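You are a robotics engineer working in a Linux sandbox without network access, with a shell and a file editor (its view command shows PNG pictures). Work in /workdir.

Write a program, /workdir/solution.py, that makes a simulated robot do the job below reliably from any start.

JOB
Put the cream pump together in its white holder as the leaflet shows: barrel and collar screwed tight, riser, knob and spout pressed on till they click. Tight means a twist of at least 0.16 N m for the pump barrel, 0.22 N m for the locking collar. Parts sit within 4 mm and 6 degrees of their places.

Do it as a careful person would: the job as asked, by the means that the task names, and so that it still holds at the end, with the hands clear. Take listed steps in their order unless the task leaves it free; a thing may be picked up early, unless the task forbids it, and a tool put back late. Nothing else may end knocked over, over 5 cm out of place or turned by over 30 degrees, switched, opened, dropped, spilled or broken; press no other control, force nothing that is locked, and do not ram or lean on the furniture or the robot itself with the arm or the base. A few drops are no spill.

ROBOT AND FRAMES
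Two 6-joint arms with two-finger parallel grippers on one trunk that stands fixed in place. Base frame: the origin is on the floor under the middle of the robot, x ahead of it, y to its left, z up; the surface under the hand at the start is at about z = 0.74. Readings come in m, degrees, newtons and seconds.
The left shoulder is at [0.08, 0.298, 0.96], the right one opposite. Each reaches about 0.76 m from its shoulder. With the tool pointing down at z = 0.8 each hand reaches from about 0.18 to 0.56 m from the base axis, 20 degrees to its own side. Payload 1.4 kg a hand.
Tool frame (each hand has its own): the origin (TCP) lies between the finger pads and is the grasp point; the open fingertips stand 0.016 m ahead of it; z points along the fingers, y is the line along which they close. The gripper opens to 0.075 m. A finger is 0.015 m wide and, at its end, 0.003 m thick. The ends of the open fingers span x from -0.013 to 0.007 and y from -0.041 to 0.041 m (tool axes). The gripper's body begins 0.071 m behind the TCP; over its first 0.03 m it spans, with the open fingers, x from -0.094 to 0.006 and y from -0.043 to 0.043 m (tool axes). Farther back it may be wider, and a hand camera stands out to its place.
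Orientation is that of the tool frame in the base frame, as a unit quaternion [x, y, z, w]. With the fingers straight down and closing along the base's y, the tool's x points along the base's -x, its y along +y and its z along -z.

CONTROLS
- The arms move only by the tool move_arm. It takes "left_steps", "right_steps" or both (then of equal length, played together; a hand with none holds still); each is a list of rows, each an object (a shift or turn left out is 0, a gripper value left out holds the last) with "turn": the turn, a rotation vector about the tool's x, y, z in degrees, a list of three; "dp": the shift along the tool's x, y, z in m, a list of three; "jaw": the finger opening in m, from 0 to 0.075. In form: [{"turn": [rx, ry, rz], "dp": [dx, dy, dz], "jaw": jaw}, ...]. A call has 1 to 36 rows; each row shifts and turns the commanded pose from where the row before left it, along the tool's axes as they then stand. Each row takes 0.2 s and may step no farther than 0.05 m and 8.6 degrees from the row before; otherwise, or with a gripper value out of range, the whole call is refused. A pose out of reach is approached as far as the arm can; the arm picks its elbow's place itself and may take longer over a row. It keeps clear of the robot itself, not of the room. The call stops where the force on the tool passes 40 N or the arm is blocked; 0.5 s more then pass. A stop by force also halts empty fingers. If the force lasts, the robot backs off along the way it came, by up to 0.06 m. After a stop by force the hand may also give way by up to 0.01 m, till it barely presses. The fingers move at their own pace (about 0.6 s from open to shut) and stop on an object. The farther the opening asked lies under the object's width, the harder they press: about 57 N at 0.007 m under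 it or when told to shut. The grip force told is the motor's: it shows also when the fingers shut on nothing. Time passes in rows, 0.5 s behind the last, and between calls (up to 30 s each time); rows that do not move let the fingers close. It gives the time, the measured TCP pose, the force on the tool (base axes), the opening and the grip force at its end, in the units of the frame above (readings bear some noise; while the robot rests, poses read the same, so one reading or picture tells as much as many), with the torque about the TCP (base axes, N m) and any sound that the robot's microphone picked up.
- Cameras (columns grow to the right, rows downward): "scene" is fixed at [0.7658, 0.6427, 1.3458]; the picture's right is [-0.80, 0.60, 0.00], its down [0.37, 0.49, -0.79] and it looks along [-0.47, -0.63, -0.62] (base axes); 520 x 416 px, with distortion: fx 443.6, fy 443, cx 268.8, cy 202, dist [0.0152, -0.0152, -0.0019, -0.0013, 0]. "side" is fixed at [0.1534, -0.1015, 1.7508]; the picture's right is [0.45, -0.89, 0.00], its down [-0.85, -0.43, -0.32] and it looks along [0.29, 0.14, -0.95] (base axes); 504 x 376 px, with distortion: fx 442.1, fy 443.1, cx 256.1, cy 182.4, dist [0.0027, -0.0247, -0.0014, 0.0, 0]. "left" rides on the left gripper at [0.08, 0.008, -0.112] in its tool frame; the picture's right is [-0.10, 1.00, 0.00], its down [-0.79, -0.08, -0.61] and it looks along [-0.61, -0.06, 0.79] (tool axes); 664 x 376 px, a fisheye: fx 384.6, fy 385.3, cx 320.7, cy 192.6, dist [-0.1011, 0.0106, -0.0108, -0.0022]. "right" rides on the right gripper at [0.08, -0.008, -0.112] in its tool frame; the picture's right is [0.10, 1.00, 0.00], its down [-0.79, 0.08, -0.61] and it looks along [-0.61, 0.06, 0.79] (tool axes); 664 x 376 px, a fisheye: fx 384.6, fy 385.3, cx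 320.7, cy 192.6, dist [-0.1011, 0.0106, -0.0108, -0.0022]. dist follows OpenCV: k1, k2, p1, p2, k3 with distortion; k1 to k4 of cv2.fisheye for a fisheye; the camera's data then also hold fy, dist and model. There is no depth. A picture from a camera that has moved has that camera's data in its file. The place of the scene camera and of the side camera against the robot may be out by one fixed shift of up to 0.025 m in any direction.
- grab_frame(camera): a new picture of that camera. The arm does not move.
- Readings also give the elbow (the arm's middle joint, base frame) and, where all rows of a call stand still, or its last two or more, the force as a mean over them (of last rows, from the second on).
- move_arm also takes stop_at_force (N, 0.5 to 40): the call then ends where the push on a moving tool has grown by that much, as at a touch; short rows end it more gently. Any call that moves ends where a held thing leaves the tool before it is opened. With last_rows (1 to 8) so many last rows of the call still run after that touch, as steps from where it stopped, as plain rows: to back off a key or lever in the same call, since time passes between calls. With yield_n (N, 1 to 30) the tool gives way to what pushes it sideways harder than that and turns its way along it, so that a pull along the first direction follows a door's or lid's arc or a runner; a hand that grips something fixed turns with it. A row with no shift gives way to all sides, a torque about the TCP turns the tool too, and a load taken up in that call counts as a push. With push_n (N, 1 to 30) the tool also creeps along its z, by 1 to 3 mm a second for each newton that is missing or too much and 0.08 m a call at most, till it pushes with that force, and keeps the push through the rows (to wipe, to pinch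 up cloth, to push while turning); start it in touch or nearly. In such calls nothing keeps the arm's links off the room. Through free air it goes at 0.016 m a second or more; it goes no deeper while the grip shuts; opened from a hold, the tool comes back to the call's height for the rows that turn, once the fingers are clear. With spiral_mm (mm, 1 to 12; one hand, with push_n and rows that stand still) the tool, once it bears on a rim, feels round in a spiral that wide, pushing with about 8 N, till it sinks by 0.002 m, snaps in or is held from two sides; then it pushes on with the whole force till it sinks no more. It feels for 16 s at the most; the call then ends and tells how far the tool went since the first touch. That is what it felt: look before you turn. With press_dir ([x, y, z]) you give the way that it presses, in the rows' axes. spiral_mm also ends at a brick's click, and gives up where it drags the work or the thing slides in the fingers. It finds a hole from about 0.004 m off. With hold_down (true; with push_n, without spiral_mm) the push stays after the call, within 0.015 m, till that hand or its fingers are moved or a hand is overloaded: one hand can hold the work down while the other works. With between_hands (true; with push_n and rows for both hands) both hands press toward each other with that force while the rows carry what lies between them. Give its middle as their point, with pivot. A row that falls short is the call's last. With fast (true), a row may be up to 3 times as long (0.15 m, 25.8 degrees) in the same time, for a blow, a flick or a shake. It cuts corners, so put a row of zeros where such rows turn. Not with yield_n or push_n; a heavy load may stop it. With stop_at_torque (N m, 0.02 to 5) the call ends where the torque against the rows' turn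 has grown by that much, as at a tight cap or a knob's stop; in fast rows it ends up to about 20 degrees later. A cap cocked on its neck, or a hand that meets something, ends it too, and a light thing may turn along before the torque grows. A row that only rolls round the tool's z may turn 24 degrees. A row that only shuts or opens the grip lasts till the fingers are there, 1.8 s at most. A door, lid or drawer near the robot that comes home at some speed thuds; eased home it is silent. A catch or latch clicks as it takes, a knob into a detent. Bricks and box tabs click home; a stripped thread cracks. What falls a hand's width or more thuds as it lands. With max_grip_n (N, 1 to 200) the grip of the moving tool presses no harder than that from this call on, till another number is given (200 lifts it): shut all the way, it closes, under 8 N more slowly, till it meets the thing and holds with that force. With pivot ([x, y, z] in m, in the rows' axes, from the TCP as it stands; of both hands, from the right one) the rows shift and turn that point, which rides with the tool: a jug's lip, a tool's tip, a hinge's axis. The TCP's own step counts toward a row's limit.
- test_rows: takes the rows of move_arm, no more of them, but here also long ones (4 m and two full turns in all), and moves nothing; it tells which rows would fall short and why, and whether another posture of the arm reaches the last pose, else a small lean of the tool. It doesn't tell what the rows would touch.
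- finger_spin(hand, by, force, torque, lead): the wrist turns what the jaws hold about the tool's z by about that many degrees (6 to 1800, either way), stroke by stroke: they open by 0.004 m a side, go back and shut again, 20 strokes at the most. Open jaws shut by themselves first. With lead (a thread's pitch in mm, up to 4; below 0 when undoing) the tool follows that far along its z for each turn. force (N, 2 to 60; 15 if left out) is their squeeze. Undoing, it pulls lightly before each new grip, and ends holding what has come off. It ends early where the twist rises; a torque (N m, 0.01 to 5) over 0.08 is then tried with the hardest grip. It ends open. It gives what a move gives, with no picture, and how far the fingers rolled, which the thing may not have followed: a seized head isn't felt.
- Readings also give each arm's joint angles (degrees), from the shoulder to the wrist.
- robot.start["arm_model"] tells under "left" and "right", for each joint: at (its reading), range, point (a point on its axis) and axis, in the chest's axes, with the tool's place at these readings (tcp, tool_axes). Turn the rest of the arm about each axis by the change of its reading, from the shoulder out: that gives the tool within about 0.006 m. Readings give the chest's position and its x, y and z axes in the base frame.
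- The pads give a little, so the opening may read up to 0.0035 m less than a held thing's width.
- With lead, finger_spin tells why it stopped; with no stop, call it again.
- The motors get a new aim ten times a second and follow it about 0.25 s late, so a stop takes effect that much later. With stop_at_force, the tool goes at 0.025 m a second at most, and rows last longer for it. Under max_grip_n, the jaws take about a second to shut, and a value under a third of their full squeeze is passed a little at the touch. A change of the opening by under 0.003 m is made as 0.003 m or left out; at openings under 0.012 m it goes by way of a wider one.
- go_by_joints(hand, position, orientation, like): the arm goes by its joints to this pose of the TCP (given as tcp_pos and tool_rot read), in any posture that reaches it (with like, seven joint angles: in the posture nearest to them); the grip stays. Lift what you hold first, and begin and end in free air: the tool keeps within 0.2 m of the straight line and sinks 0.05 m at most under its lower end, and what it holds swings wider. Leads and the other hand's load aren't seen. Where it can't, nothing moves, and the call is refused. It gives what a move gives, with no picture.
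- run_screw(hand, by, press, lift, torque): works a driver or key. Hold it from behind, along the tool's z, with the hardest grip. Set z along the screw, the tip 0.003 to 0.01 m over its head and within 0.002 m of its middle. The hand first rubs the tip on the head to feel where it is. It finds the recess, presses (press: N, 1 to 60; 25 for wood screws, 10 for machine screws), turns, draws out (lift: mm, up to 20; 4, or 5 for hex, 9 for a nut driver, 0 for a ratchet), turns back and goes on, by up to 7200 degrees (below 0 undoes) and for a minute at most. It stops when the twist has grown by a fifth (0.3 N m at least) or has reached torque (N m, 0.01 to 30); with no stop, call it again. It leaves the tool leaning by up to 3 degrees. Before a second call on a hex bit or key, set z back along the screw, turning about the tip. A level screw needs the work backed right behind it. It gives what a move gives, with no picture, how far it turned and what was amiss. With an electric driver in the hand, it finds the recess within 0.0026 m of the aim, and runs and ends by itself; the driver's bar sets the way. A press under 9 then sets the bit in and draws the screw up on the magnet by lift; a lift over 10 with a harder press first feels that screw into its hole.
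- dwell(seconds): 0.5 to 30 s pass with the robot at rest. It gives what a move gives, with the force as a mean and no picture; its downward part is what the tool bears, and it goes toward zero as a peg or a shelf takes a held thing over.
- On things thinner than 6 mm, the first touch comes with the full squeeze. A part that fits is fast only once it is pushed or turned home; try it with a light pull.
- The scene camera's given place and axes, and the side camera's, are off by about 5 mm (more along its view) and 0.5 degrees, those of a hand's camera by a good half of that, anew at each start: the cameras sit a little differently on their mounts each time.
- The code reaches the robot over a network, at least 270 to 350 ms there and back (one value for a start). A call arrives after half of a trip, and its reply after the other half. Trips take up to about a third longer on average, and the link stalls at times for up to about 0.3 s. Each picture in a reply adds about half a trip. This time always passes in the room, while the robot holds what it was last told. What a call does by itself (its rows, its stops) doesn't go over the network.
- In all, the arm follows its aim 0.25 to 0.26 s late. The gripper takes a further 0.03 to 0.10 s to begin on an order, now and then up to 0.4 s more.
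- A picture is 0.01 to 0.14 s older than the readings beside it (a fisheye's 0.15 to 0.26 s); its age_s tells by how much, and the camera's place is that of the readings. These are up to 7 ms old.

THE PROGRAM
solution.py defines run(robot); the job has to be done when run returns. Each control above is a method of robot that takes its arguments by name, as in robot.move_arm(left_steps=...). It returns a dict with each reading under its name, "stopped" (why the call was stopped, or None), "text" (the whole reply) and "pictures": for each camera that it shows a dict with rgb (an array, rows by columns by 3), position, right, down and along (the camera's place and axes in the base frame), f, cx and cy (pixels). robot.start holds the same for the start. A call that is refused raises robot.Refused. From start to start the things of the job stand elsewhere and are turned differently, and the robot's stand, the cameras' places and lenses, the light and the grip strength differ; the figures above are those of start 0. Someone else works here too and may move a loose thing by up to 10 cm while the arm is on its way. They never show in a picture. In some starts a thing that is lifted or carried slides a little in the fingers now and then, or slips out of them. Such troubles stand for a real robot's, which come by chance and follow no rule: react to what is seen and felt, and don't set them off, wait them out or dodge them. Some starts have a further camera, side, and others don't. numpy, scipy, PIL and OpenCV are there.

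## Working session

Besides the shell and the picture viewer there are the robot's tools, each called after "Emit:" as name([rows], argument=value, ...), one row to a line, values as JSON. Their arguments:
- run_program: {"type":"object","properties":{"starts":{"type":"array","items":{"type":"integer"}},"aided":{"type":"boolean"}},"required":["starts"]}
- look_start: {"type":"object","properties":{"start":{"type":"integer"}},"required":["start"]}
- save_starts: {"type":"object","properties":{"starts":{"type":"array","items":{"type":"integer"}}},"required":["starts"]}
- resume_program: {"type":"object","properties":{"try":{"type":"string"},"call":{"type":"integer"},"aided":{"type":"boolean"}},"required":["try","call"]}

Start 0 reads:
time_s: 0.0
left_tcp_pos: [0.367, 0.2685, 0.9588]
left_tool_rot: [0.001, 1.0, 0.001, 0.003]
left_force: [-0.3, -0.2, -0.4]
left_wrist_torque: [0.01, -0.01, 0.0]
left_finger_gap: 0.075
left_finger_force: 0.1
left_joint angles: [5.2, 17.4, 0.0, 89.2, 73.0, 90.1, 5.1]
left_elbow: [0.1578, 0.291, 1.2122]
right_tcp_pos: [0.2926, -0.4073, 0.9585]
right_tool_rot: [0.002, 1.0, -0.003, -0.003]
right_force: [0.3, 0.3, -0.5]
right_wrist_torque: [-0.04, 0.0, -0.01]
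right_finger_gap: 0.075
right_finger_force: 0.1
right_joint angles: [-21.0, 5.8, 0.0, 103.5, 70.9, 90.4, -20.8]
right_elbow: [0.1041, -0.317, 1.2232]
chest position: [0.0001, 0.0, 0.96]
chest axes: [[1.0, 0.0004, 0.0], [-0.0004, 1.0, 0.0], [0.0, 0.0, 1.0]]
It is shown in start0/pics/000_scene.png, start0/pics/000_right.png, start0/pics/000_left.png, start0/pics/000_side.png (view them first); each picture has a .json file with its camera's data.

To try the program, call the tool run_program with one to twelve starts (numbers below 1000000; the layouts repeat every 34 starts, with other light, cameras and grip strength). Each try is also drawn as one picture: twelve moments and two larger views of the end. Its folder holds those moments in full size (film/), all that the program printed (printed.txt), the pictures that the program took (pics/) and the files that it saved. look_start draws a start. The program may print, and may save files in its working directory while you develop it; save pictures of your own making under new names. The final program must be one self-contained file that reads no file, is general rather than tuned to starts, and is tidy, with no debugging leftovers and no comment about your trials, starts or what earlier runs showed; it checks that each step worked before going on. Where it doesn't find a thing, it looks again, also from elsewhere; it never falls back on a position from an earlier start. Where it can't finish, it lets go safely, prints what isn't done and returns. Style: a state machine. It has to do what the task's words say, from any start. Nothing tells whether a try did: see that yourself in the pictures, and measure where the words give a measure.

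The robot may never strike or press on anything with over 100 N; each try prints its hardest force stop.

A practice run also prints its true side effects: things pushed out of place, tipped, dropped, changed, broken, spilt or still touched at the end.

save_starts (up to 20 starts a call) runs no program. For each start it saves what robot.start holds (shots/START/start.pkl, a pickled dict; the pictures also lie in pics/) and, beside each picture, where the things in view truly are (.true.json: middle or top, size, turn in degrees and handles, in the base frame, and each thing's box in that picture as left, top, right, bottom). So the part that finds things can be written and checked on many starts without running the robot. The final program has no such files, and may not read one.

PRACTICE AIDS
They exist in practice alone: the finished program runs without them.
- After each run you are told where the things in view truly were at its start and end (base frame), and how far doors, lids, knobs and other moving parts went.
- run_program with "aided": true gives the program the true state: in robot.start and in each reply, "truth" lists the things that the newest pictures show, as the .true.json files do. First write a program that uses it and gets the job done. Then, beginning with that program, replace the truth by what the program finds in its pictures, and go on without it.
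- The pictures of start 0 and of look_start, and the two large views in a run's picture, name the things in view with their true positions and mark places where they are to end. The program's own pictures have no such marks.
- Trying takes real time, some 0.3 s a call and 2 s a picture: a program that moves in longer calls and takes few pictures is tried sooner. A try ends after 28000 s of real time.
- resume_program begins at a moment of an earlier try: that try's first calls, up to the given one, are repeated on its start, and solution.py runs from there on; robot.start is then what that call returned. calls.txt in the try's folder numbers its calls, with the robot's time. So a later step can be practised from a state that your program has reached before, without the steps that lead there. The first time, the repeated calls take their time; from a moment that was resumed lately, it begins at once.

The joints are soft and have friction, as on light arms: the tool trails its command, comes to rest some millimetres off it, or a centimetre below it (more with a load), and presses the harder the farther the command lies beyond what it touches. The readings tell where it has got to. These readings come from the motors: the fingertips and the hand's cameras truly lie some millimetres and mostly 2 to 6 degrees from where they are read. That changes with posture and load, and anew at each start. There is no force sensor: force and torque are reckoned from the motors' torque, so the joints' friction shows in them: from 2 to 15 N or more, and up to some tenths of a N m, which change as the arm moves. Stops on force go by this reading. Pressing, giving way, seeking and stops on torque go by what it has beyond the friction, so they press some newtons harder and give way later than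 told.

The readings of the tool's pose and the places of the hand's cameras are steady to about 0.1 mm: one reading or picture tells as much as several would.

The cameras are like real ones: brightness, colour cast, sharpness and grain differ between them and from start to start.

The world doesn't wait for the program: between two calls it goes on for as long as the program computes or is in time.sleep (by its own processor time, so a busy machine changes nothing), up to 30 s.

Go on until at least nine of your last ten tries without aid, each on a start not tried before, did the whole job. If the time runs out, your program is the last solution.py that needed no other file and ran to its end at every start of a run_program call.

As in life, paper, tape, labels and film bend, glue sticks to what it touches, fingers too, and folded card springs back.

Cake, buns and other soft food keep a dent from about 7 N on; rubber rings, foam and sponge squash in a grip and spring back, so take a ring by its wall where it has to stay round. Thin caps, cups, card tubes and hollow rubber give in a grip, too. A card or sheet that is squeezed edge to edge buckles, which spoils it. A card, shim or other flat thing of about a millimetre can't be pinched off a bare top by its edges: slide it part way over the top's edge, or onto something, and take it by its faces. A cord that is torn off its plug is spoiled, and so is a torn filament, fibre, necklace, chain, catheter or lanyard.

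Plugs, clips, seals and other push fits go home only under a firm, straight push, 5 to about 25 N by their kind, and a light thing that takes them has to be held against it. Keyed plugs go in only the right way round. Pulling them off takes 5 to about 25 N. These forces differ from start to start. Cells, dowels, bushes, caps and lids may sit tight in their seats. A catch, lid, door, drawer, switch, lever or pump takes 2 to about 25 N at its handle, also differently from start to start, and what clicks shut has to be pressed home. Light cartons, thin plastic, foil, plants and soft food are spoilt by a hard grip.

```bash
cd /workdir; ls -laR . | head -50; for f in start0/pics/*.json; do echo $f; cat $f; echo; done; nproc; free -g; python3 -c "import cv2, scipy, numpy; print(cv2.__version__, scipy.__version__, numpy.__version__)"; pip list 2>/dev/null
```

```text
.:
total 16
drwxr-xr-x  4 agent agent 4096 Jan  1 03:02 .
drwxr-xr-x 22 root  root  4096 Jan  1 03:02 ..
drwxr-xr-x  2 agent agent 4096 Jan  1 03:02 pics
drwxr-xr-x  3 agent agent 4096 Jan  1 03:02 start0

./pics:
total 8
drwxr-xr-x 2 agent agent 4096 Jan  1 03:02 .
drwxr-xr-x 4 agent agent 4096 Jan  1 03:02 ..

./start0:
total 12
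drwxr-xr-x 3 agent agent 4096 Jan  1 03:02 .
drwxr-xr-x 4 agent agent 4096 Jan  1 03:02 ..
drwxr-xr-x 2 agent agent 4096 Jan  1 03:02 pics

./start0/pics:
total 1300
drwxr-xr-x 2 agent agent   4096 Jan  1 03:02 .
drwxr-xr-x 3 agent agent   4096 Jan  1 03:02 ..
-rw-r--r-- 1 agent agent    274 Jan  1  1970 000_left.json
-rw-r--r-- 1 agent agent 329948 Jan  1  1970 000_left.png
-rw-r--r-- 1 agent agent    277 Jan  1  1970 000_right.json
-rw-r--r-- 1 agent agent 319258 Jan  1  1970 000_right.png
-rw-r--r-- 1 agent agent    278 Jan  1  1970 000_scene.json
-rw-r--r-- 1 agent agent 349429 Jan  1  1970 000_scene.png
-rw-r--r-- 1 agent agent    274 Jan  1  1970 000_side.json
-rw-r--r-- 1 agent agent 300445 Jan  1  1970 000_side.png
start0/pics/000_left.json
{"position": [0.286, 0.2766, 1.0696], "right": [0.0999, 0.995, 0.0026], "down": [0.7836, -0.0803, 0.616], "along": [0.6131, -0.0595, -0.7877], "f": 384.6, "cx": 320.7, "cy": 192.6, "fy": 385.3, "dist": [-0.1011, 0.0106, -0.0108, -0.0022], "model": "fisheye", "age_s": 0.232}
start0/pics/000_right.json
{"position": [0.2138, -0.4136, 1.071], "right": [-0.0942, 0.9956, -0.0053], "down": [0.7915, 0.0781, 0.6061], "along": [0.6039, 0.0528, -0.7954], "f": 384.6, "cx": 320.7, "cy": 192.6, "fy": 385.3, "dist": [-0.1011, 0.0106, -0.0108, -0.0022], "model": "fisheye", "age_s": 0.198}
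start0/pics/000_scene.json
{"position": [0.7658, 0.6427, 1.3458], "right": [-0.7982, 0.6024, 0.0], "down": [0.3723, 0.4934, -0.7861], "along": [-0.4735, -0.6275, -0.6181], "f": 443.6, "cx": 268.8, "cy": 202.0, "fy": 443.0, "dist": [0.0152, -0.0152, -0.0019, -0.0013, 0], "model": "radial", "age_s": 0.033}
start0/pics/000_side.json
{"position": [0.1534, -0.1015, 1.7508], "right": [0.4506, -0.8927, 0.0], "down": [-0.8455, -0.4268, -0.3208], "along": [0.2864, 0.1446, -0.9471], "f": 442.1, "cx": 256.1, "cy": 182.4, "fy": 443.1, "dist": [0.0027, -0.0247, -0.0014, 0.0, 0], "model": "radial", "age_s": 0.03}
2
               total        used        free      shared  buff/cache   available
Mem:               3           0           3           0           0           3
Swap:              0           0           0
4.12.0 1.16.1 2.3.5
```

View /workdir/start0/pics/000_scene.png

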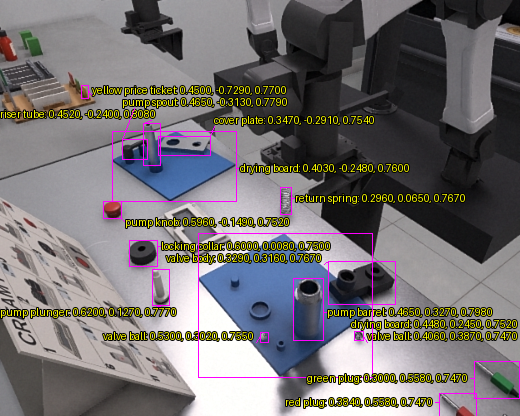

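View /workdir/start0/pics/000_right.png

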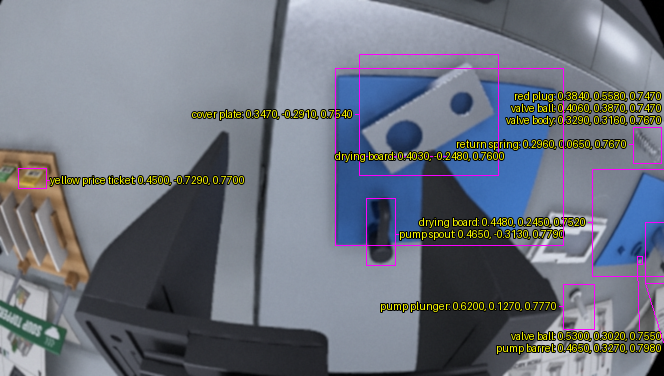

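View /workdir/start0/pics/000_left.png

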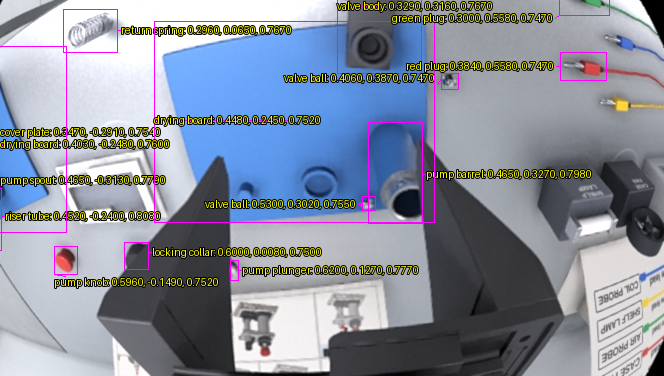

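View /workdir/start0/pics/000_side.png

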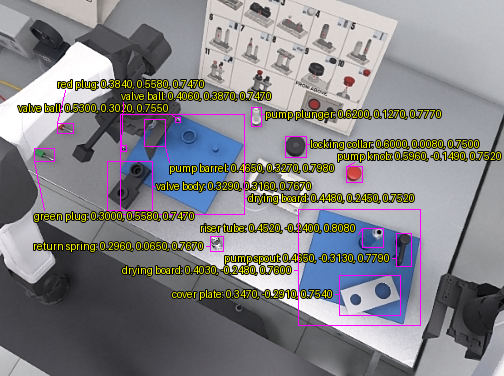

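Emit:
save_starts(starts=[0,1,2,3,4,5,6,7,8,9,10,11,12,13,14,15,16,17,18,19])

```text
shots/0: start.pkl, pics/000_scene.true.json, pics/000_right.true.json, pics/000_left.true.json, pics/000_side.true.json
shots/1: start.pkl, pics/000_scene.true.json, pics/000_right.true.json, pics/000_left.true.json, pics/000_side.true.json
shots/2: start.pkl, pics/000_scene.true.json, pics/000_right.true.json, pics/000_left.true.json, pics/000_side.true.json
shots/3: start.pkl, pics/000_scene.true.json, pics/000_right.true.json, pics/000_left.true.json, pics/000_side.true.json
shots/4: start.pkl, pics/000_scene.true.json, pics/000_right.true.json, pics/000_left.true.json, pics/000_side.true.json
shots/5: start.pkl, pics/000_scene.true.json, pics/000_right.true.json, pics/000_left.true.json, pics/000_side.true.json
shots/6: start.pkl, pics/000_scene.true.json, pics/000_right.true.json, pics/000_left.true.json, pics/000_side.true.json
shots/7: start.pkl, pics/000_scene.true.json, pics/000_right.true.json, pics/000_left.true.json, pics/000_side.true.json
shots/8: start.pkl, pics/000_scene.true.json, pics/000_right.true.json, pics/000_left.true.json, pics/000_side.true.json
shots/9: start.pkl, pics/000_scene.true.json, pics/000_right.true.json, pics/000_left.true.json, pics/000_side.true.json
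shots/10: start.pkl, pics/000_scene.true.json, pics/000_right.true.json, pics/000_left.true.json, pics/000_side.true.json
shots/11: start.pkl, pics/000_scene.true.json, pics/000_right.true.json, pics/000_left.true.json, pics/000_side.true.json
shots/12: start.pkl, pics/000_scene.true.json, pics/000_right.true.json, pics/000_left.true.json, pics/000_side.true.json
shots/13: start.pkl, pics/000_scene.true.json, pics/000_right.true.json, pics/000_left.true.json, pics/000_side.true.json
shots/14: start.pkl, pics/000_scene.true.json, pics/000_right.true.json, pics/000_left.true.json, pics/000_side.true.json
shots/15: start.pkl, pics/000_scene.true.json, pics/000_right.true.json, pics/000_left.true.json, pics/000_side.true.json
shots/16: start.pkl, pics/000_scene.true.json, pics/000_right.true.json, pics/000_left.true.json, pics/000_side.true.json
shots/17: start.pkl, pics/000_scene.true.json, pics/000_right.true.json, pics/000_left.true.json, pics/000_side.true.json
shots/18: start.pkl, pics/000_scene.true.json, pics/000_right.true.json, pics/000_left.true.json, pics/000_side.true.json
shots/19: start.pkl, pics/000_scene.true.json, pics/000_right.true.json, pics/000_left.true.json, pics/000_side.true.json
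```

Emit:
save_starts(starts=[20,21,22,23,24,25,26,27,28,29,30,31,32,33])

```text
shots/20: start.pkl, pics/000_scene.true.json, pics/000_right.true.json, pics/000_left.true.json, pics/000_side.true.json
shots/21: start.pkl, pics/000_scene.true.json, pics/000_right.true.json, pics/000_left.true.json, pics/000_side.true.json
shots/22: start.pkl, pics/000_scene.true.json, pics/000_right.true.json, pics/000_left.true.json, pics/000_side.true.json
shots/23: start.pkl, pics/000_scene.true.json, pics/000_right.true.json, pics/000_left.true.json, pics/000_side.true.json
shots/24: start.pkl, pics/000_scene.true.json, pics/000_right.true.json, pics/000_left.true.json, pics/000_side.true.json
shots/25: start.pkl, pics/000_scene.true.json, pics/000_right.true.json, pics/000_left.true.json, pics/000_side.true.json
shots/26: start.pkl, pics/000_scene.true.json, pics/000_right.true.json, pics/000_left.true.json, pics/000_side.true.json
shots/27: start.pkl, pics/000_scene.true.json, pics/000_right.true.json, pics/000_left.true.json, pics/000_side.true.json
shots/28: start.pkl, pics/000_scene.true.json, pics/000_right.true.json, pics/000_left.true.json, pics/000_side.true.json
shots/29: start.pkl, pics/000_scene.true.json, pics/000_right.true.json, pics/000_left.true.json, pics/000_side.true.json
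shots/30: start.pkl, pics/000_scene.true.json, pics/000_right.true.json, pics/000_left.true.json, pics/000_side.true.json
shots/31: start.pkl, pics/000_scene.true.json, pics/000_right.true.json, pics/000_left.true.json, pics/000_side.true.json
shots/32: start.pkl, pics/000_scene.true.json, pics/000_right.true.json, pics/000_left.true.json, pics/000_side.true.json
shots/33: start.pkl, pics/000_scene.true.json, pics/000_right.true.json, pics/000_left.true.json, pics/000_side.true.json
```

```bash
cd /workdir; ls shots shots/0 shots/0/pics; cat shots/0/pics/000_side.true.json; python3 -c "
import pickle
d=pickle.load(open('shots/0/start.pkl','rb'))
for k,v in d.items():
    if k=='pictures':
        for c,p in v.items(): print(c,{a:(b if a!='rgb' else b.shape) for a,b in p.items()})
    else: print(k,v)
"
```

```text
shots:
0
1
10
11
12
13
14
15
16
17
18
19
2
20
21
22
23
24
25
26
27
28
29
3
30
31
32
33
4
5
6
7
8
9

shots/0:
pics
start.pkl

shots/0/pics:
000_left.json
000_left.png
000_left.true.json
000_right.json
000_right.png
000_right.true.json
000_scene.json
000_scene.png
000_scene.true.json
000_side.json
000_side.png
000_side.true.json
{"time_s": 0.0, "things": [{"name": "valve body", "centre": [0.329, 0.316, 0.767], "size": [0.11, 0.052, 0.041], "yaw": -8.0, "tilt": 6, "foot_top_z": [0.74, 0.793], "box": [107, 161, 152, 210]}, {"name": "valve ball", "centre": [0.53, 0.302, 0.755], "size": [0.014, 0.014, 0.014], "yaw": 159.0, "tilt": 0, "foot_top_z": [0.748, 0.762], "box": [175, 117, 180, 122]}, {"name": "valve ball", "centre": [0.406, 0.387, 0.747], "size": [0.014, 0.014, 0.014], "yaw": 130.0, "tilt": 0, "foot_top_z": [0.74, 0.754], "box": [121, 145, 126, 151]}, {"name": "return spring", "centre": [0.296, 0.065, 0.767], "size": [0.024, 0.024, 0.055], "yaw": -22.0, "tilt":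 0, "foot_top_z": [0.74, 0.795], "box": [210, 236, 223, 251]}, {"name": "pump plunger", "centre": [0.62, 0.127, 0.777], "size": [0.026, 0.026, 0.075], "yaw": 12.0, "tilt": 0, "foot_top_z": [0.74, 0.815], "box": [251, 107, 261, 126]}, {"name": "cover plate", "centre": [0.347, -0.291, 0.754], "size": [0.12, 0.056, 0.013], "yaw": 133.0, "tilt": 0, "foot_top_z": [0.748, 0.761], "box": [339, 275, 400, 315]}, {"name": "pump barrel", "centre": [0.465, 0.327, 0.798], "size": [0.041, 0.041, 0.101], "yaw": -75.0, "tilt": 0, "foot_top_z": [0.748, 0.849], "box": [144, 119, 165, 146]}, {"name": "riser tube", "centre": [0.452, -0.24, 0.808], "size": [0.022, 0.022, 0.121], "yaw": -81.0, "tilt": 0, "foot_top_z": [0.748, 0.869], "box": [362, 228, 383, 247]}, {"name": "locking collar", "centre": [0.6, 0.008, 0.75], "size": [0.049, 0.049, 0.02], "yaw": -3.0, "tilt": 0, "foot_top_z": [0.74, 0.76], "box": [285, 136, 306, 157]}, {"name": "pump knob", "centre": [0.596, -0.149, 0.752], "size": [0.036, 0.036, 0.024], "yaw": 122.0, "tilt": 0, "foot_top_z": [0.74, 0.764], "box": [346, 166, 362, 182]}, {"name": "pump spout", "centre": [0.465, -0.313, 0.779], "size": [0.025, 0.074, 0.028], "yaw": -81.0, "tilt": 1, "foot_top_z": [0.764, 0.794], "box": [396, 233, 411, 266]}, {"name": "drying board", "centre": [0.448, 0.245, 0.752], "size": [0.24, 0.2, 0.024], "yaw": -90.0, "tilt": 0, "foot_top_z": [0.74, 0.764], "box": [120, 114, 244, 214]}, {"name": "drying board", "centre": [0.403, -0.248, 0.76], "size": [0.24, 0.2, 0.039], "yaw": -81.0, "tilt": 0, "foot_top_z": [0.74, 0.779], "box": [298, 209, 420, 325]}, {"name": "red plug", "centre": [0.384, 0.558, 0.747], "size": [0.014, 0.014, 0.068], "yaw": -90.0, "tilt": 90, "foot_top_z": [0.74, 0.754], "box": [57, 123, 73, 133]}, {"name": "green plug", "centre":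 [0.3, 0.558, 0.747], "size": [0.014, 0.014, 0.068], "yaw": -90.0, "tilt": 90, "foot_top_z": [0.74, 0.754], "box": [34, 148, 54, 161]}, {"name": "yellow price ticket", "centre": [0.45, -0.729, 0.77], "size": [0.032, 0.003, 0.04], "yaw": -90.0, "tilt": 0, "foot_top_z": [0.75, 0.79]}]}stopped None
text time_s: 0.0
left_tcp_pos: [0.367, 0.2685, 0.9588]
left_tool_rot: [0.001, 1.0, 0.001, 0.003]
left_force: [-0.3, -0.2, -0.4]
left_wrist_torque: [0.01, -0.01, 0.0]
left_finger_gap: 0.075
left_finger_force: 0.1
left_joint angles: [5.2, 17.4, 0.0, 89.2, 73.0, 90.1, 5.1]
left_elbow: [0.1578, 0.291, 1.2122]
right_tcp_pos: [0.2926, -0.4073, 0.9585]
right_tool_rot: [0.002, 1.0, -0.003, -0.003]
right_force: [0.3, 0.3, -0.5]
right_wrist_torque: [-0.04, 0.0, -0.01]
right_finger_gap: 0.075
right_finger_force: 0.1
right_joint angles: [-21.0, 5.8, 0.0, 103.5, 70.9, 90.4, -20.8]
right_elbow: [0.1041, -0.317, 1.2232]
chest position: [0.0001, 0.0, 0.96]
chest axes: [[1.0, 0.0004, 0.0], [-0.0004, 1.0, 0.0], [0.0, 0.0, 1.0]]
time_s 0.0
left_tcp_pos [0.367, 0.2685, 0.9588]
left_tool_rot [0.001, 1.0, 0.001, 0.003]
left_force [-0.3, -0.2, -0.4]
left_wrist_torque [0.01, -0.01, 0.0]
left_finger_gap 0.075
left_finger_force 0.1
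left_joint angles [5.2, 17.4, 0.0, 89.2, 73.0, 90.1, 5.1]
left_elbow [0.1578, 0.291, 1.2122]
right_tcp_pos [0.2926, -0.4073, 0.9585]
right_tool_rot [0.002, 1.0, -0.003, -0.003]
right_force [0.3, 0.3, -0.5]
right_wrist_torque [-0.04, 0.0, -0.01]
right_finger_gap 0.075
right_finger_force 0.1
right_joint angles [-21.0, 5.8, 0.0, 103.5, 70.9, 90.4, -20.8]
right_elbow [0.1041, -0.317, 1.2232]
chest position [0.0001, 0.0, 0.96]
chest axes [[1.0, 0.0004, 0.0], [-0.0004, 1.0, 0.0], [0.0, 0.0, 1.0]]
scene {'position': array([0.7658, 0.6427, 1.3458]), 'right': array([-0.7982,  0.6024,  0.    ]), 'down': array([ 0.3723,  0.4934, -0.7861]), 'along': array([-0.4735, -0.6275, -0.6181]), 'f': 443.6, 'cx': 268.8, 'cy': 202.0, 'fy': 443.0, 'dist': array([ 0.0152, -0.0152, -0.0019, -0.0013,  0.    ]), 'model': 'radial', 'age_s': 0.033, 'rgb': (416, 520, 3)}
right {'position': array([ 0.2138, -0.4136,  1.071 ]), 'right': array([-0.0942,  0.9956, -0.0053]), 'down': array([0.7915, 0.0781, 0.6061]), 'along': array([ 0.6039,  0.0528, -0.7954]), 'f': 384.6, 'cx': 320.7, 'cy': 192.6, 'fy': 385.3, 'dist': array([-0.1011,  0.0106, -0.0108, -0.0022]), 'model': 'fisheye', 'age_s': 0.198, 'rgb': (376, 664, 3)}
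left {'position': array([0.286 , 0.2766, 1.0696]), 'right': array([0.0999, 0.995 , 0.0026]), 'down': array([ 0.7836, -0.0803,  0.616 ]), 'along': array([ 0.6131, -0.0595, -0.7877]), 'f': 384.6, 'cx': 320.7, 'cy': 192.6, 'fy': 385.3, 'dist': array([-0.1011,  0.0106, -0.0108, -0.0022]), 'model': 'fisheye', 'age_s': 0.232, 'rgb': (376, 664, 3)}
side {'position': array([ 0.1534, -0.1015,  1.7508]), 'right': array([ 0.4506, -0.8927,  0.    ]), 'down': array([-0.8455, -0.4268, -0.3208]), 'along': array([ 0.2864,  0.1446, -0.9471]), 'f': 442.1, 'cx': 256.1, 'cy': 182.4, 'fy': 443.1, 'dist': array([ 0.0027, -0.0247, -0.0014,  0.    ,  0.    ]), 'model': 'radial', 'age_s': 0.03, 'rgb': (376, 504, 3)}
arm_model {'left': {'at': [5.22, 17.41, 0.0, 89.2, 73.04, 90.15, 5.05], 'range': [[-148.0, 173.0], [-88.0, 118.0], [0.0, 0.0], [2.0, 175.0], [-88.0, 88.0], [2.0, 178.0], [-118.0, 118.0]], 'point': [[0.06, 0.3, -0.0409], [0.0799, 0.2982, 0.0], [0.0799, 0.2982, 0.0], [0.1586, 0.291, 0.2519], [0.4095, 0.268, 0.2394], [0.4493, 0.2644, 0.1656], [0.4101, 0.2681, 0.1301]], 'axis': [[0.0, 0.0, -1.0], [0.091, 0.9959, 0.0], [0.0, 0.0, 0.0], [0.091, 0.9959, 0.0], [0.091, 0.9959, 0.0], [0.9958, -0.091, 0.0061], [-0.0063, -0.002, 1.0]], 'slides': [False, False, False, False, False, False, False], 'tcp': [0.367, 0.2685, -0.0012], 'tool_axes': [[-1.0, 0.003, -0.0063], [0.003, 1.0, 0.002], [0.0063, 0.002, -1.0]]}, 'right': {'at': [-21.01, 5.79, 0.0, 103.48, 70.92, 90.44, -20.77], 'range': [[-148.0, 173.0], [-88.0, 118.0], [0.0, 0.0], [2.0, 175.0], [-88.0, 88.0], [2.0, 178.0], [-118.0, 118.0]], 'point': [[0.06, -0.3, -0.0409], [0.0787, -0.3071, 0.0], [0.0787, -0.3071, 0.0], [0.1035, -0.3167, 0.2627], [0.3379, -0.4067, 0.2385], [0.3746, -0.4208, 0.1643], [0.3375, -0.4069, 0.1292]], 'axis': [[0.0, 0.0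, 1.0], [0.3586, 0.9335, 0.0], [0.0, 0.0, 0.0], [0.3586, 0.9335, 0.0], [0.3586, 0.9335, 0.0], [-0.9335, 0.3586, 0.0032], [-0.0057, -0.0061, -1.0]], 'slides': [False, False, False, False, False, False, False], 'tcp': [0.2927, -0.4075, -0.0016], 'tool_axes': [[-1.0, 0.0042, 0.0057], [0.0041, 1.0, -0.0061], [-0.0057, -0.0061, -1.0]]}}
```

```bash
cd /workdir; mkdir -p tmp; cat > up.py <<'E'
import sys, cv2
src=sys.argv[1]; s=float(sys.argv[2]); out=sys.argv[3]
im=cv2.imread(src)
if len(sys.argv)>4:
    x0,y0,x1,y1=map(int,sys.argv[4:8]); im=im[y0:y1,x0:x1]
cv2.imwrite(out,cv2.resize(im,None,fx=s,fy=s,interpolation=cv2.INTER_CUBIC))
E
python3 up.py shots/0/pics/000_side.png 3 tmp/a.png; python3 up.py shots/0/pics/000_scene.png 2.5 tmp/b.png
python3 - <<'E'
import json,glob,os
for s in range(34):
    T={}
    cams=[]
    for c in ['scene','side','left','right']:
        f=f'shots/{s}/pics/000_{c}.true.json'
        if os.path.exists(f):
            cams.append(c)
            for t in json.load(open(f))['things']:
                T[(t['name'],tuple(t['centre']))]=t
    print('---',s,cams)
    if s<4:
      for k in sorted(T):
        t=T[k]; print('  ',t['name'],t['centre'],t['size'],t['yaw'],t['tilt'],t['foot_top_z'],{a:b for a,b in t.items() if a not in('name','centre','size','yaw','tilt','foot_top_z','box')})
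E
```

```text
--- 0 ['scene', 'side', 'left', 'right']
   cover plate [0.347, -0.291, 0.754] [0.12, 0.056, 0.013] 133.0 0 [0.748, 0.761] {}
   drying board [0.403, -0.248, 0.76] [0.24, 0.2, 0.039] -81.0 0 [0.74, 0.779] {}
   drying board [0.448, 0.245, 0.752] [0.24, 0.2, 0.024] -90.0 0 [0.74, 0.764] {}
   green plug [0.3, 0.558, 0.747] [0.014, 0.014, 0.068] -90.0 90 [0.74, 0.754] {}
   locking collar [0.6, 0.008, 0.75] [0.049, 0.049, 0.02] -3.0 0 [0.74, 0.76] {}
   pump barrel [0.465, 0.327, 0.798] [0.041, 0.041, 0.101] -75.0 0 [0.748, 0.849] {}
   pump knob [0.596, -0.149, 0.752] [0.036, 0.036, 0.024] 122.0 0 [0.74, 0.764] {}
   pump plunger [0.62, 0.127, 0.777] [0.026, 0.026, 0.075] 12.0 0 [0.74, 0.815] {}
   pump spout [0.465, -0.313, 0.779] [0.025, 0.074, 0.028] -81.0 1 [0.764, 0.794] {}
   red plug [0.384, 0.558, 0.747] [0.014, 0.014, 0.068] -90.0 90 [0.74, 0.754] {}
   return spring [0.296, 0.065, 0.767] [0.024, 0.024, 0.055] -22.0 0 [0.74, 0.795] {}
   riser tube [0.452, -0.24, 0.808] [0.022, 0.022, 0.121] -81.0 0 [0.748, 0.869] {}
   valve ball [0.406, 0.387, 0.747] [0.014, 0.014, 0.014] 130.0 0 [0.74, 0.754] {}
   valve ball [0.53, 0.302, 0.755] [0.014, 0.014, 0.014] 159.0 0 [0.748, 0.762] {}
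   valve body [0.329, 0.316, 0.767] [0.11, 0.052, 0.041] -8.0 6 [0.74, 0.793] {}
   yellow price ticket [0.45, -0.729, 0.77] [0.032, 0.003, 0.04] -90.0 0 [0.75, 0.79] {}
--- 1 ['scene', 'side', 'left', 'right']
   cover plate [0.358, -0.433, 0.751] [0.12, 0.056, 0.013] -155.0 5 [0.74, 0.761] {}
   drying board [0.426, -0.266, 0.76] [0.24, 0.2, 0.039] -87.0 0 [0.74, 0.779] {}
   drying board [0.441, 0.262, 0.752] [0.24, 0.2, 0.024] -88.0 0 [0.74, 0.764] {}
   green price ticket [0.45, -0.792, 0.77] [0.032, 0.003, 0.04] -90.0 0 [0.75, 0.79] {}
   lane divider [0.548, -0.729, 0.769] [0.004, 0.104, 0.038] -90.0 0 [0.75, 0.788] {}
   locking collar [0.389, -0.105, 0.75] [0.049, 0.049, 0.02] 9.0 0 [0.74, 0.76] {}
   pump barrel [0.347, -0.005, 0.76] [0.041, 0.041, 0.101] -97.0 90 [0.74, 0.781] {}
   pump knob [0.437, -0.177, 0.76] [0.036, 0.036, 0.024] -9.0 0 [0.748, 0.772] {}
   pump plunger [0.657, 0.212, 0.777] [0.026, 0.026, 0.075] 141.0 0 [0.74, 0.815] {}
   pump spout [0.48, -0.338, 0.779] [0.025, 0.074, 0.028] -87.0 1 [0.764, 0.794] {}
   return spring [0.452, 0.234, 0.775] [0.024, 0.024, 0.055] 152.0 0 [0.748, 0.803] {}
   riser tube [0.476, -0.263, 0.808] [0.022, 0.022, 0.121] -87.0 0 [0.748, 0.869] {}
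   valve ball [0.297, 0.274, 0.747] [0.014, 0.014, 0.014] -29.0 0 [0.74, 0.754] {}
   valve ball [0.352, 0.359, 0.755] [0.014, 0.014, 0.014] -92.0 0 [0.748, 0.762] {}
   valve body [0.315, 0.19, 0.766] [0.11, 0.052, 0.041] -165.0 6 [0.74, 0.792] {}
   yellow price ticket [0.45, -0.729, 0.77] [0.032, 0.003, 0.04] -90.0 0 [0.75, 0.79] {}
--- 2 ['scene', 'side', 'left', 'right']
   cover plate [0.227, -0.223, 0.754] [0.12, 0.056, 0.013] 83.0 0 [0.748, 0.761] {}
   drying board [0.292, -0.278, 0.76] [0.24, 0.2, 0.039] -100.0 0 [0.74, 0.779] {}
   drying board [0.367, 0.232, 0.752] [0.24, 0.2, 0.024] -100.0 0 [0.74, 0.764] {}
   lane divider [0.448, -0.779, 0.769] [0.004, 0.104, 0.038] -90.0 0 [0.75, 0.788] {}
   leaflet [0.633, -0.014, 0.873] [0.42, 0.193, 0.265] -80.0 0 [0.74, 1.005] {}
   locking collar [0.57, -0.338, 0.75] [0.049, 0.049, 0.02] 48.0 0 [0.74, 0.76] {}
   pump barrel [0.253, 0.017, 0.76] [0.041, 0.041, 0.101] 174.0 90 [0.74, 0.781] {}
   pump knob [0.463, -0.346, 0.752] [0.036, 0.036, 0.024] 136.0 0 [0.74, 0.764] {}
   pump plunger [0.413, 0.052, 0.777] [0.026, 0.026, 0.075] 55.0 0 [0.74, 0.815] {}
   pump spout [0.329, -0.361, 0.779] [0.025, 0.074, 0.028] -100.0 1 [0.764, 0.794] {}
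   return spring [0.275, -0.072, 0.767] [0.024, 0.024, 0.055] 178.0 0 [0.74, 0.795] {}
   riser tube [0.342, -0.287, 0.808] [0.022, 0.022, 0.121] -100.0 0 [0.748, 0.869] {}
   valve ball [0.389, 0.223, 0.755] [0.014, 0.014, 0.014] 179.0 0 [0.748, 0.762] {}
   valve ball [0.43, 0.278, 0.755] [0.014, 0.014, 0.014] -12.0 0 [0.748, 0.762] {}
   valve body [0.208, 0.12, 0.76] [0.11, 0.052, 0.041] 82.0 0 [0.74, 0.781] {}
   yellow price ticket [0.35, -0.779, 0.77] [0.032, 0.003, 0.04] -90.0 0 [0.75, 0.79] {}
--- 3 ['scene', 'side', 'left', 'right']
   cover plate [0.469, -0.379, 0.746] [0.12, 0.056, 0.013] 24.0 0 [0.74, 0.753] {}
   drying board [0.388, -0.18, 0.76] [0.24, 0.2, 0.039] -89.0 0 [0.74, 0.779] {}
   drying board [0.448, 0.295, 0.752] [0.24, 0.2, 0.024] -90.0 0 [0.74, 0.764] {}
   green plug [0.3, 0.608, 0.747] [0.014, 0.014, 0.068] -90.0 90 [0.74, 0.754] {}
   locking collar [0.355, 0.105, 0.75] [0.049, 0.049, 0.02] 91.0 0 [0.74, 0.76] {}
   pump barrel [0.548, 0.136, 0.76] [0.041, 0.041, 0.101] -115.0 90 [0.736, 0.784] {}
   pump knob [0.567, -0.027, 0.752] [0.036, 0.036, 0.024] 143.0 0 [0.74, 0.764] {}
   pump plunger [0.296, 0.294, 0.777] [0.026, 0.026, 0.075] -149.0 0 [0.74, 0.815] {}
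   pump spout [0.439, -0.255, 0.779] [0.025, 0.074, 0.028] -89.0 1 [0.764, 0.794] {}
   red plug [0.384, 0.608, 0.747] [0.014, 0.014, 0.068] -90.0 90 [0.74, 0.754] {}
   return spring [0.602, 0.351, 0.767] [0.024, 0.024, 0.055] -8.0 0 [0.74, 0.795] {}
   riser tube [0.438, -0.18, 0.808] [0.022, 0.022, 0.121] -89.0 0 [0.748, 0.869] {}
   valve ball [0.451, 0.115, 0.764] [0.014, 0.014, 0.014] 22.0 0 [0.757, 0.771] {}
   valve ball [0.507, 0.213, 0.755] [0.014, 0.014, 0.014] 92.0 0 [0.748, 0.762] {}
   valve body [0.698, 0.368, 0.76] [0.11, 0.052, 0.041] 70.0 0 [0.74, 0.781] {}
   yellow price ticket [0.45, -0.679, 0.77] [0.032, 0.003, 0.04] -90.0 0 [0.75, 0.79] {}
--- 4 ['scene', 'side', 'left', 'right']
--- 5 ['scene', 'side', 'left', 'right']
--- 6 ['scene', 'side', 'left', 'right']
--- 7 ['scene', 'side', 'left', 'right']
--- 8 ['scene', 'side', 'left', 'right']
--- 9 ['scene', 'side', 'left', 'right']
--- 10 ['scene', 'side', 'left', 'right']
--- 11 ['scene', 'side', 'left', 'right']
--- 12 ['scene', 'side', 'left', 'right']
--- 13 ['scene', 'side', 'left', 'right']
--- 14 ['scene', 'side', 'left', 'right']
--- 15 ['scene', 'side', 'left', 'right']
--- 16 ['scene', 'side', 'left', 'right']
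--- 17 ['scene', 'side', 'left', 'right']
--- 18 ['scene', 'side', 'left', 'right']
--- 19 ['scene', 'side', 'left', 'right']
--- 20 ['scene', 'side', 'left', 'right']
--- 21 ['scene', 'side', 'left', 'right']
--- 22 ['scene', 'side', 'left', 'right']
--- 23 ['scene', 'side', 'left', 'right']
--- 24 ['scene', 'side', 'left', 'right']
--- 25 ['scene', 'side', 'left', 'right']
--- 26 ['scene', 'side', 'left', 'right']
--- 27 ['scene', 'side', 'left', 'right']
--- 28 ['scene', 'side', 'left', 'right']
--- 29 ['scene', 'side', 'left', 'right']
--- 30 ['scene', 'side', 'left', 'right']
--- 31 ['scene', 'side', 'left', 'right']
--- 32 ['scene', 'side', 'left', 'right']
--- 33 ['scene', 'side', 'left', 'right']
```

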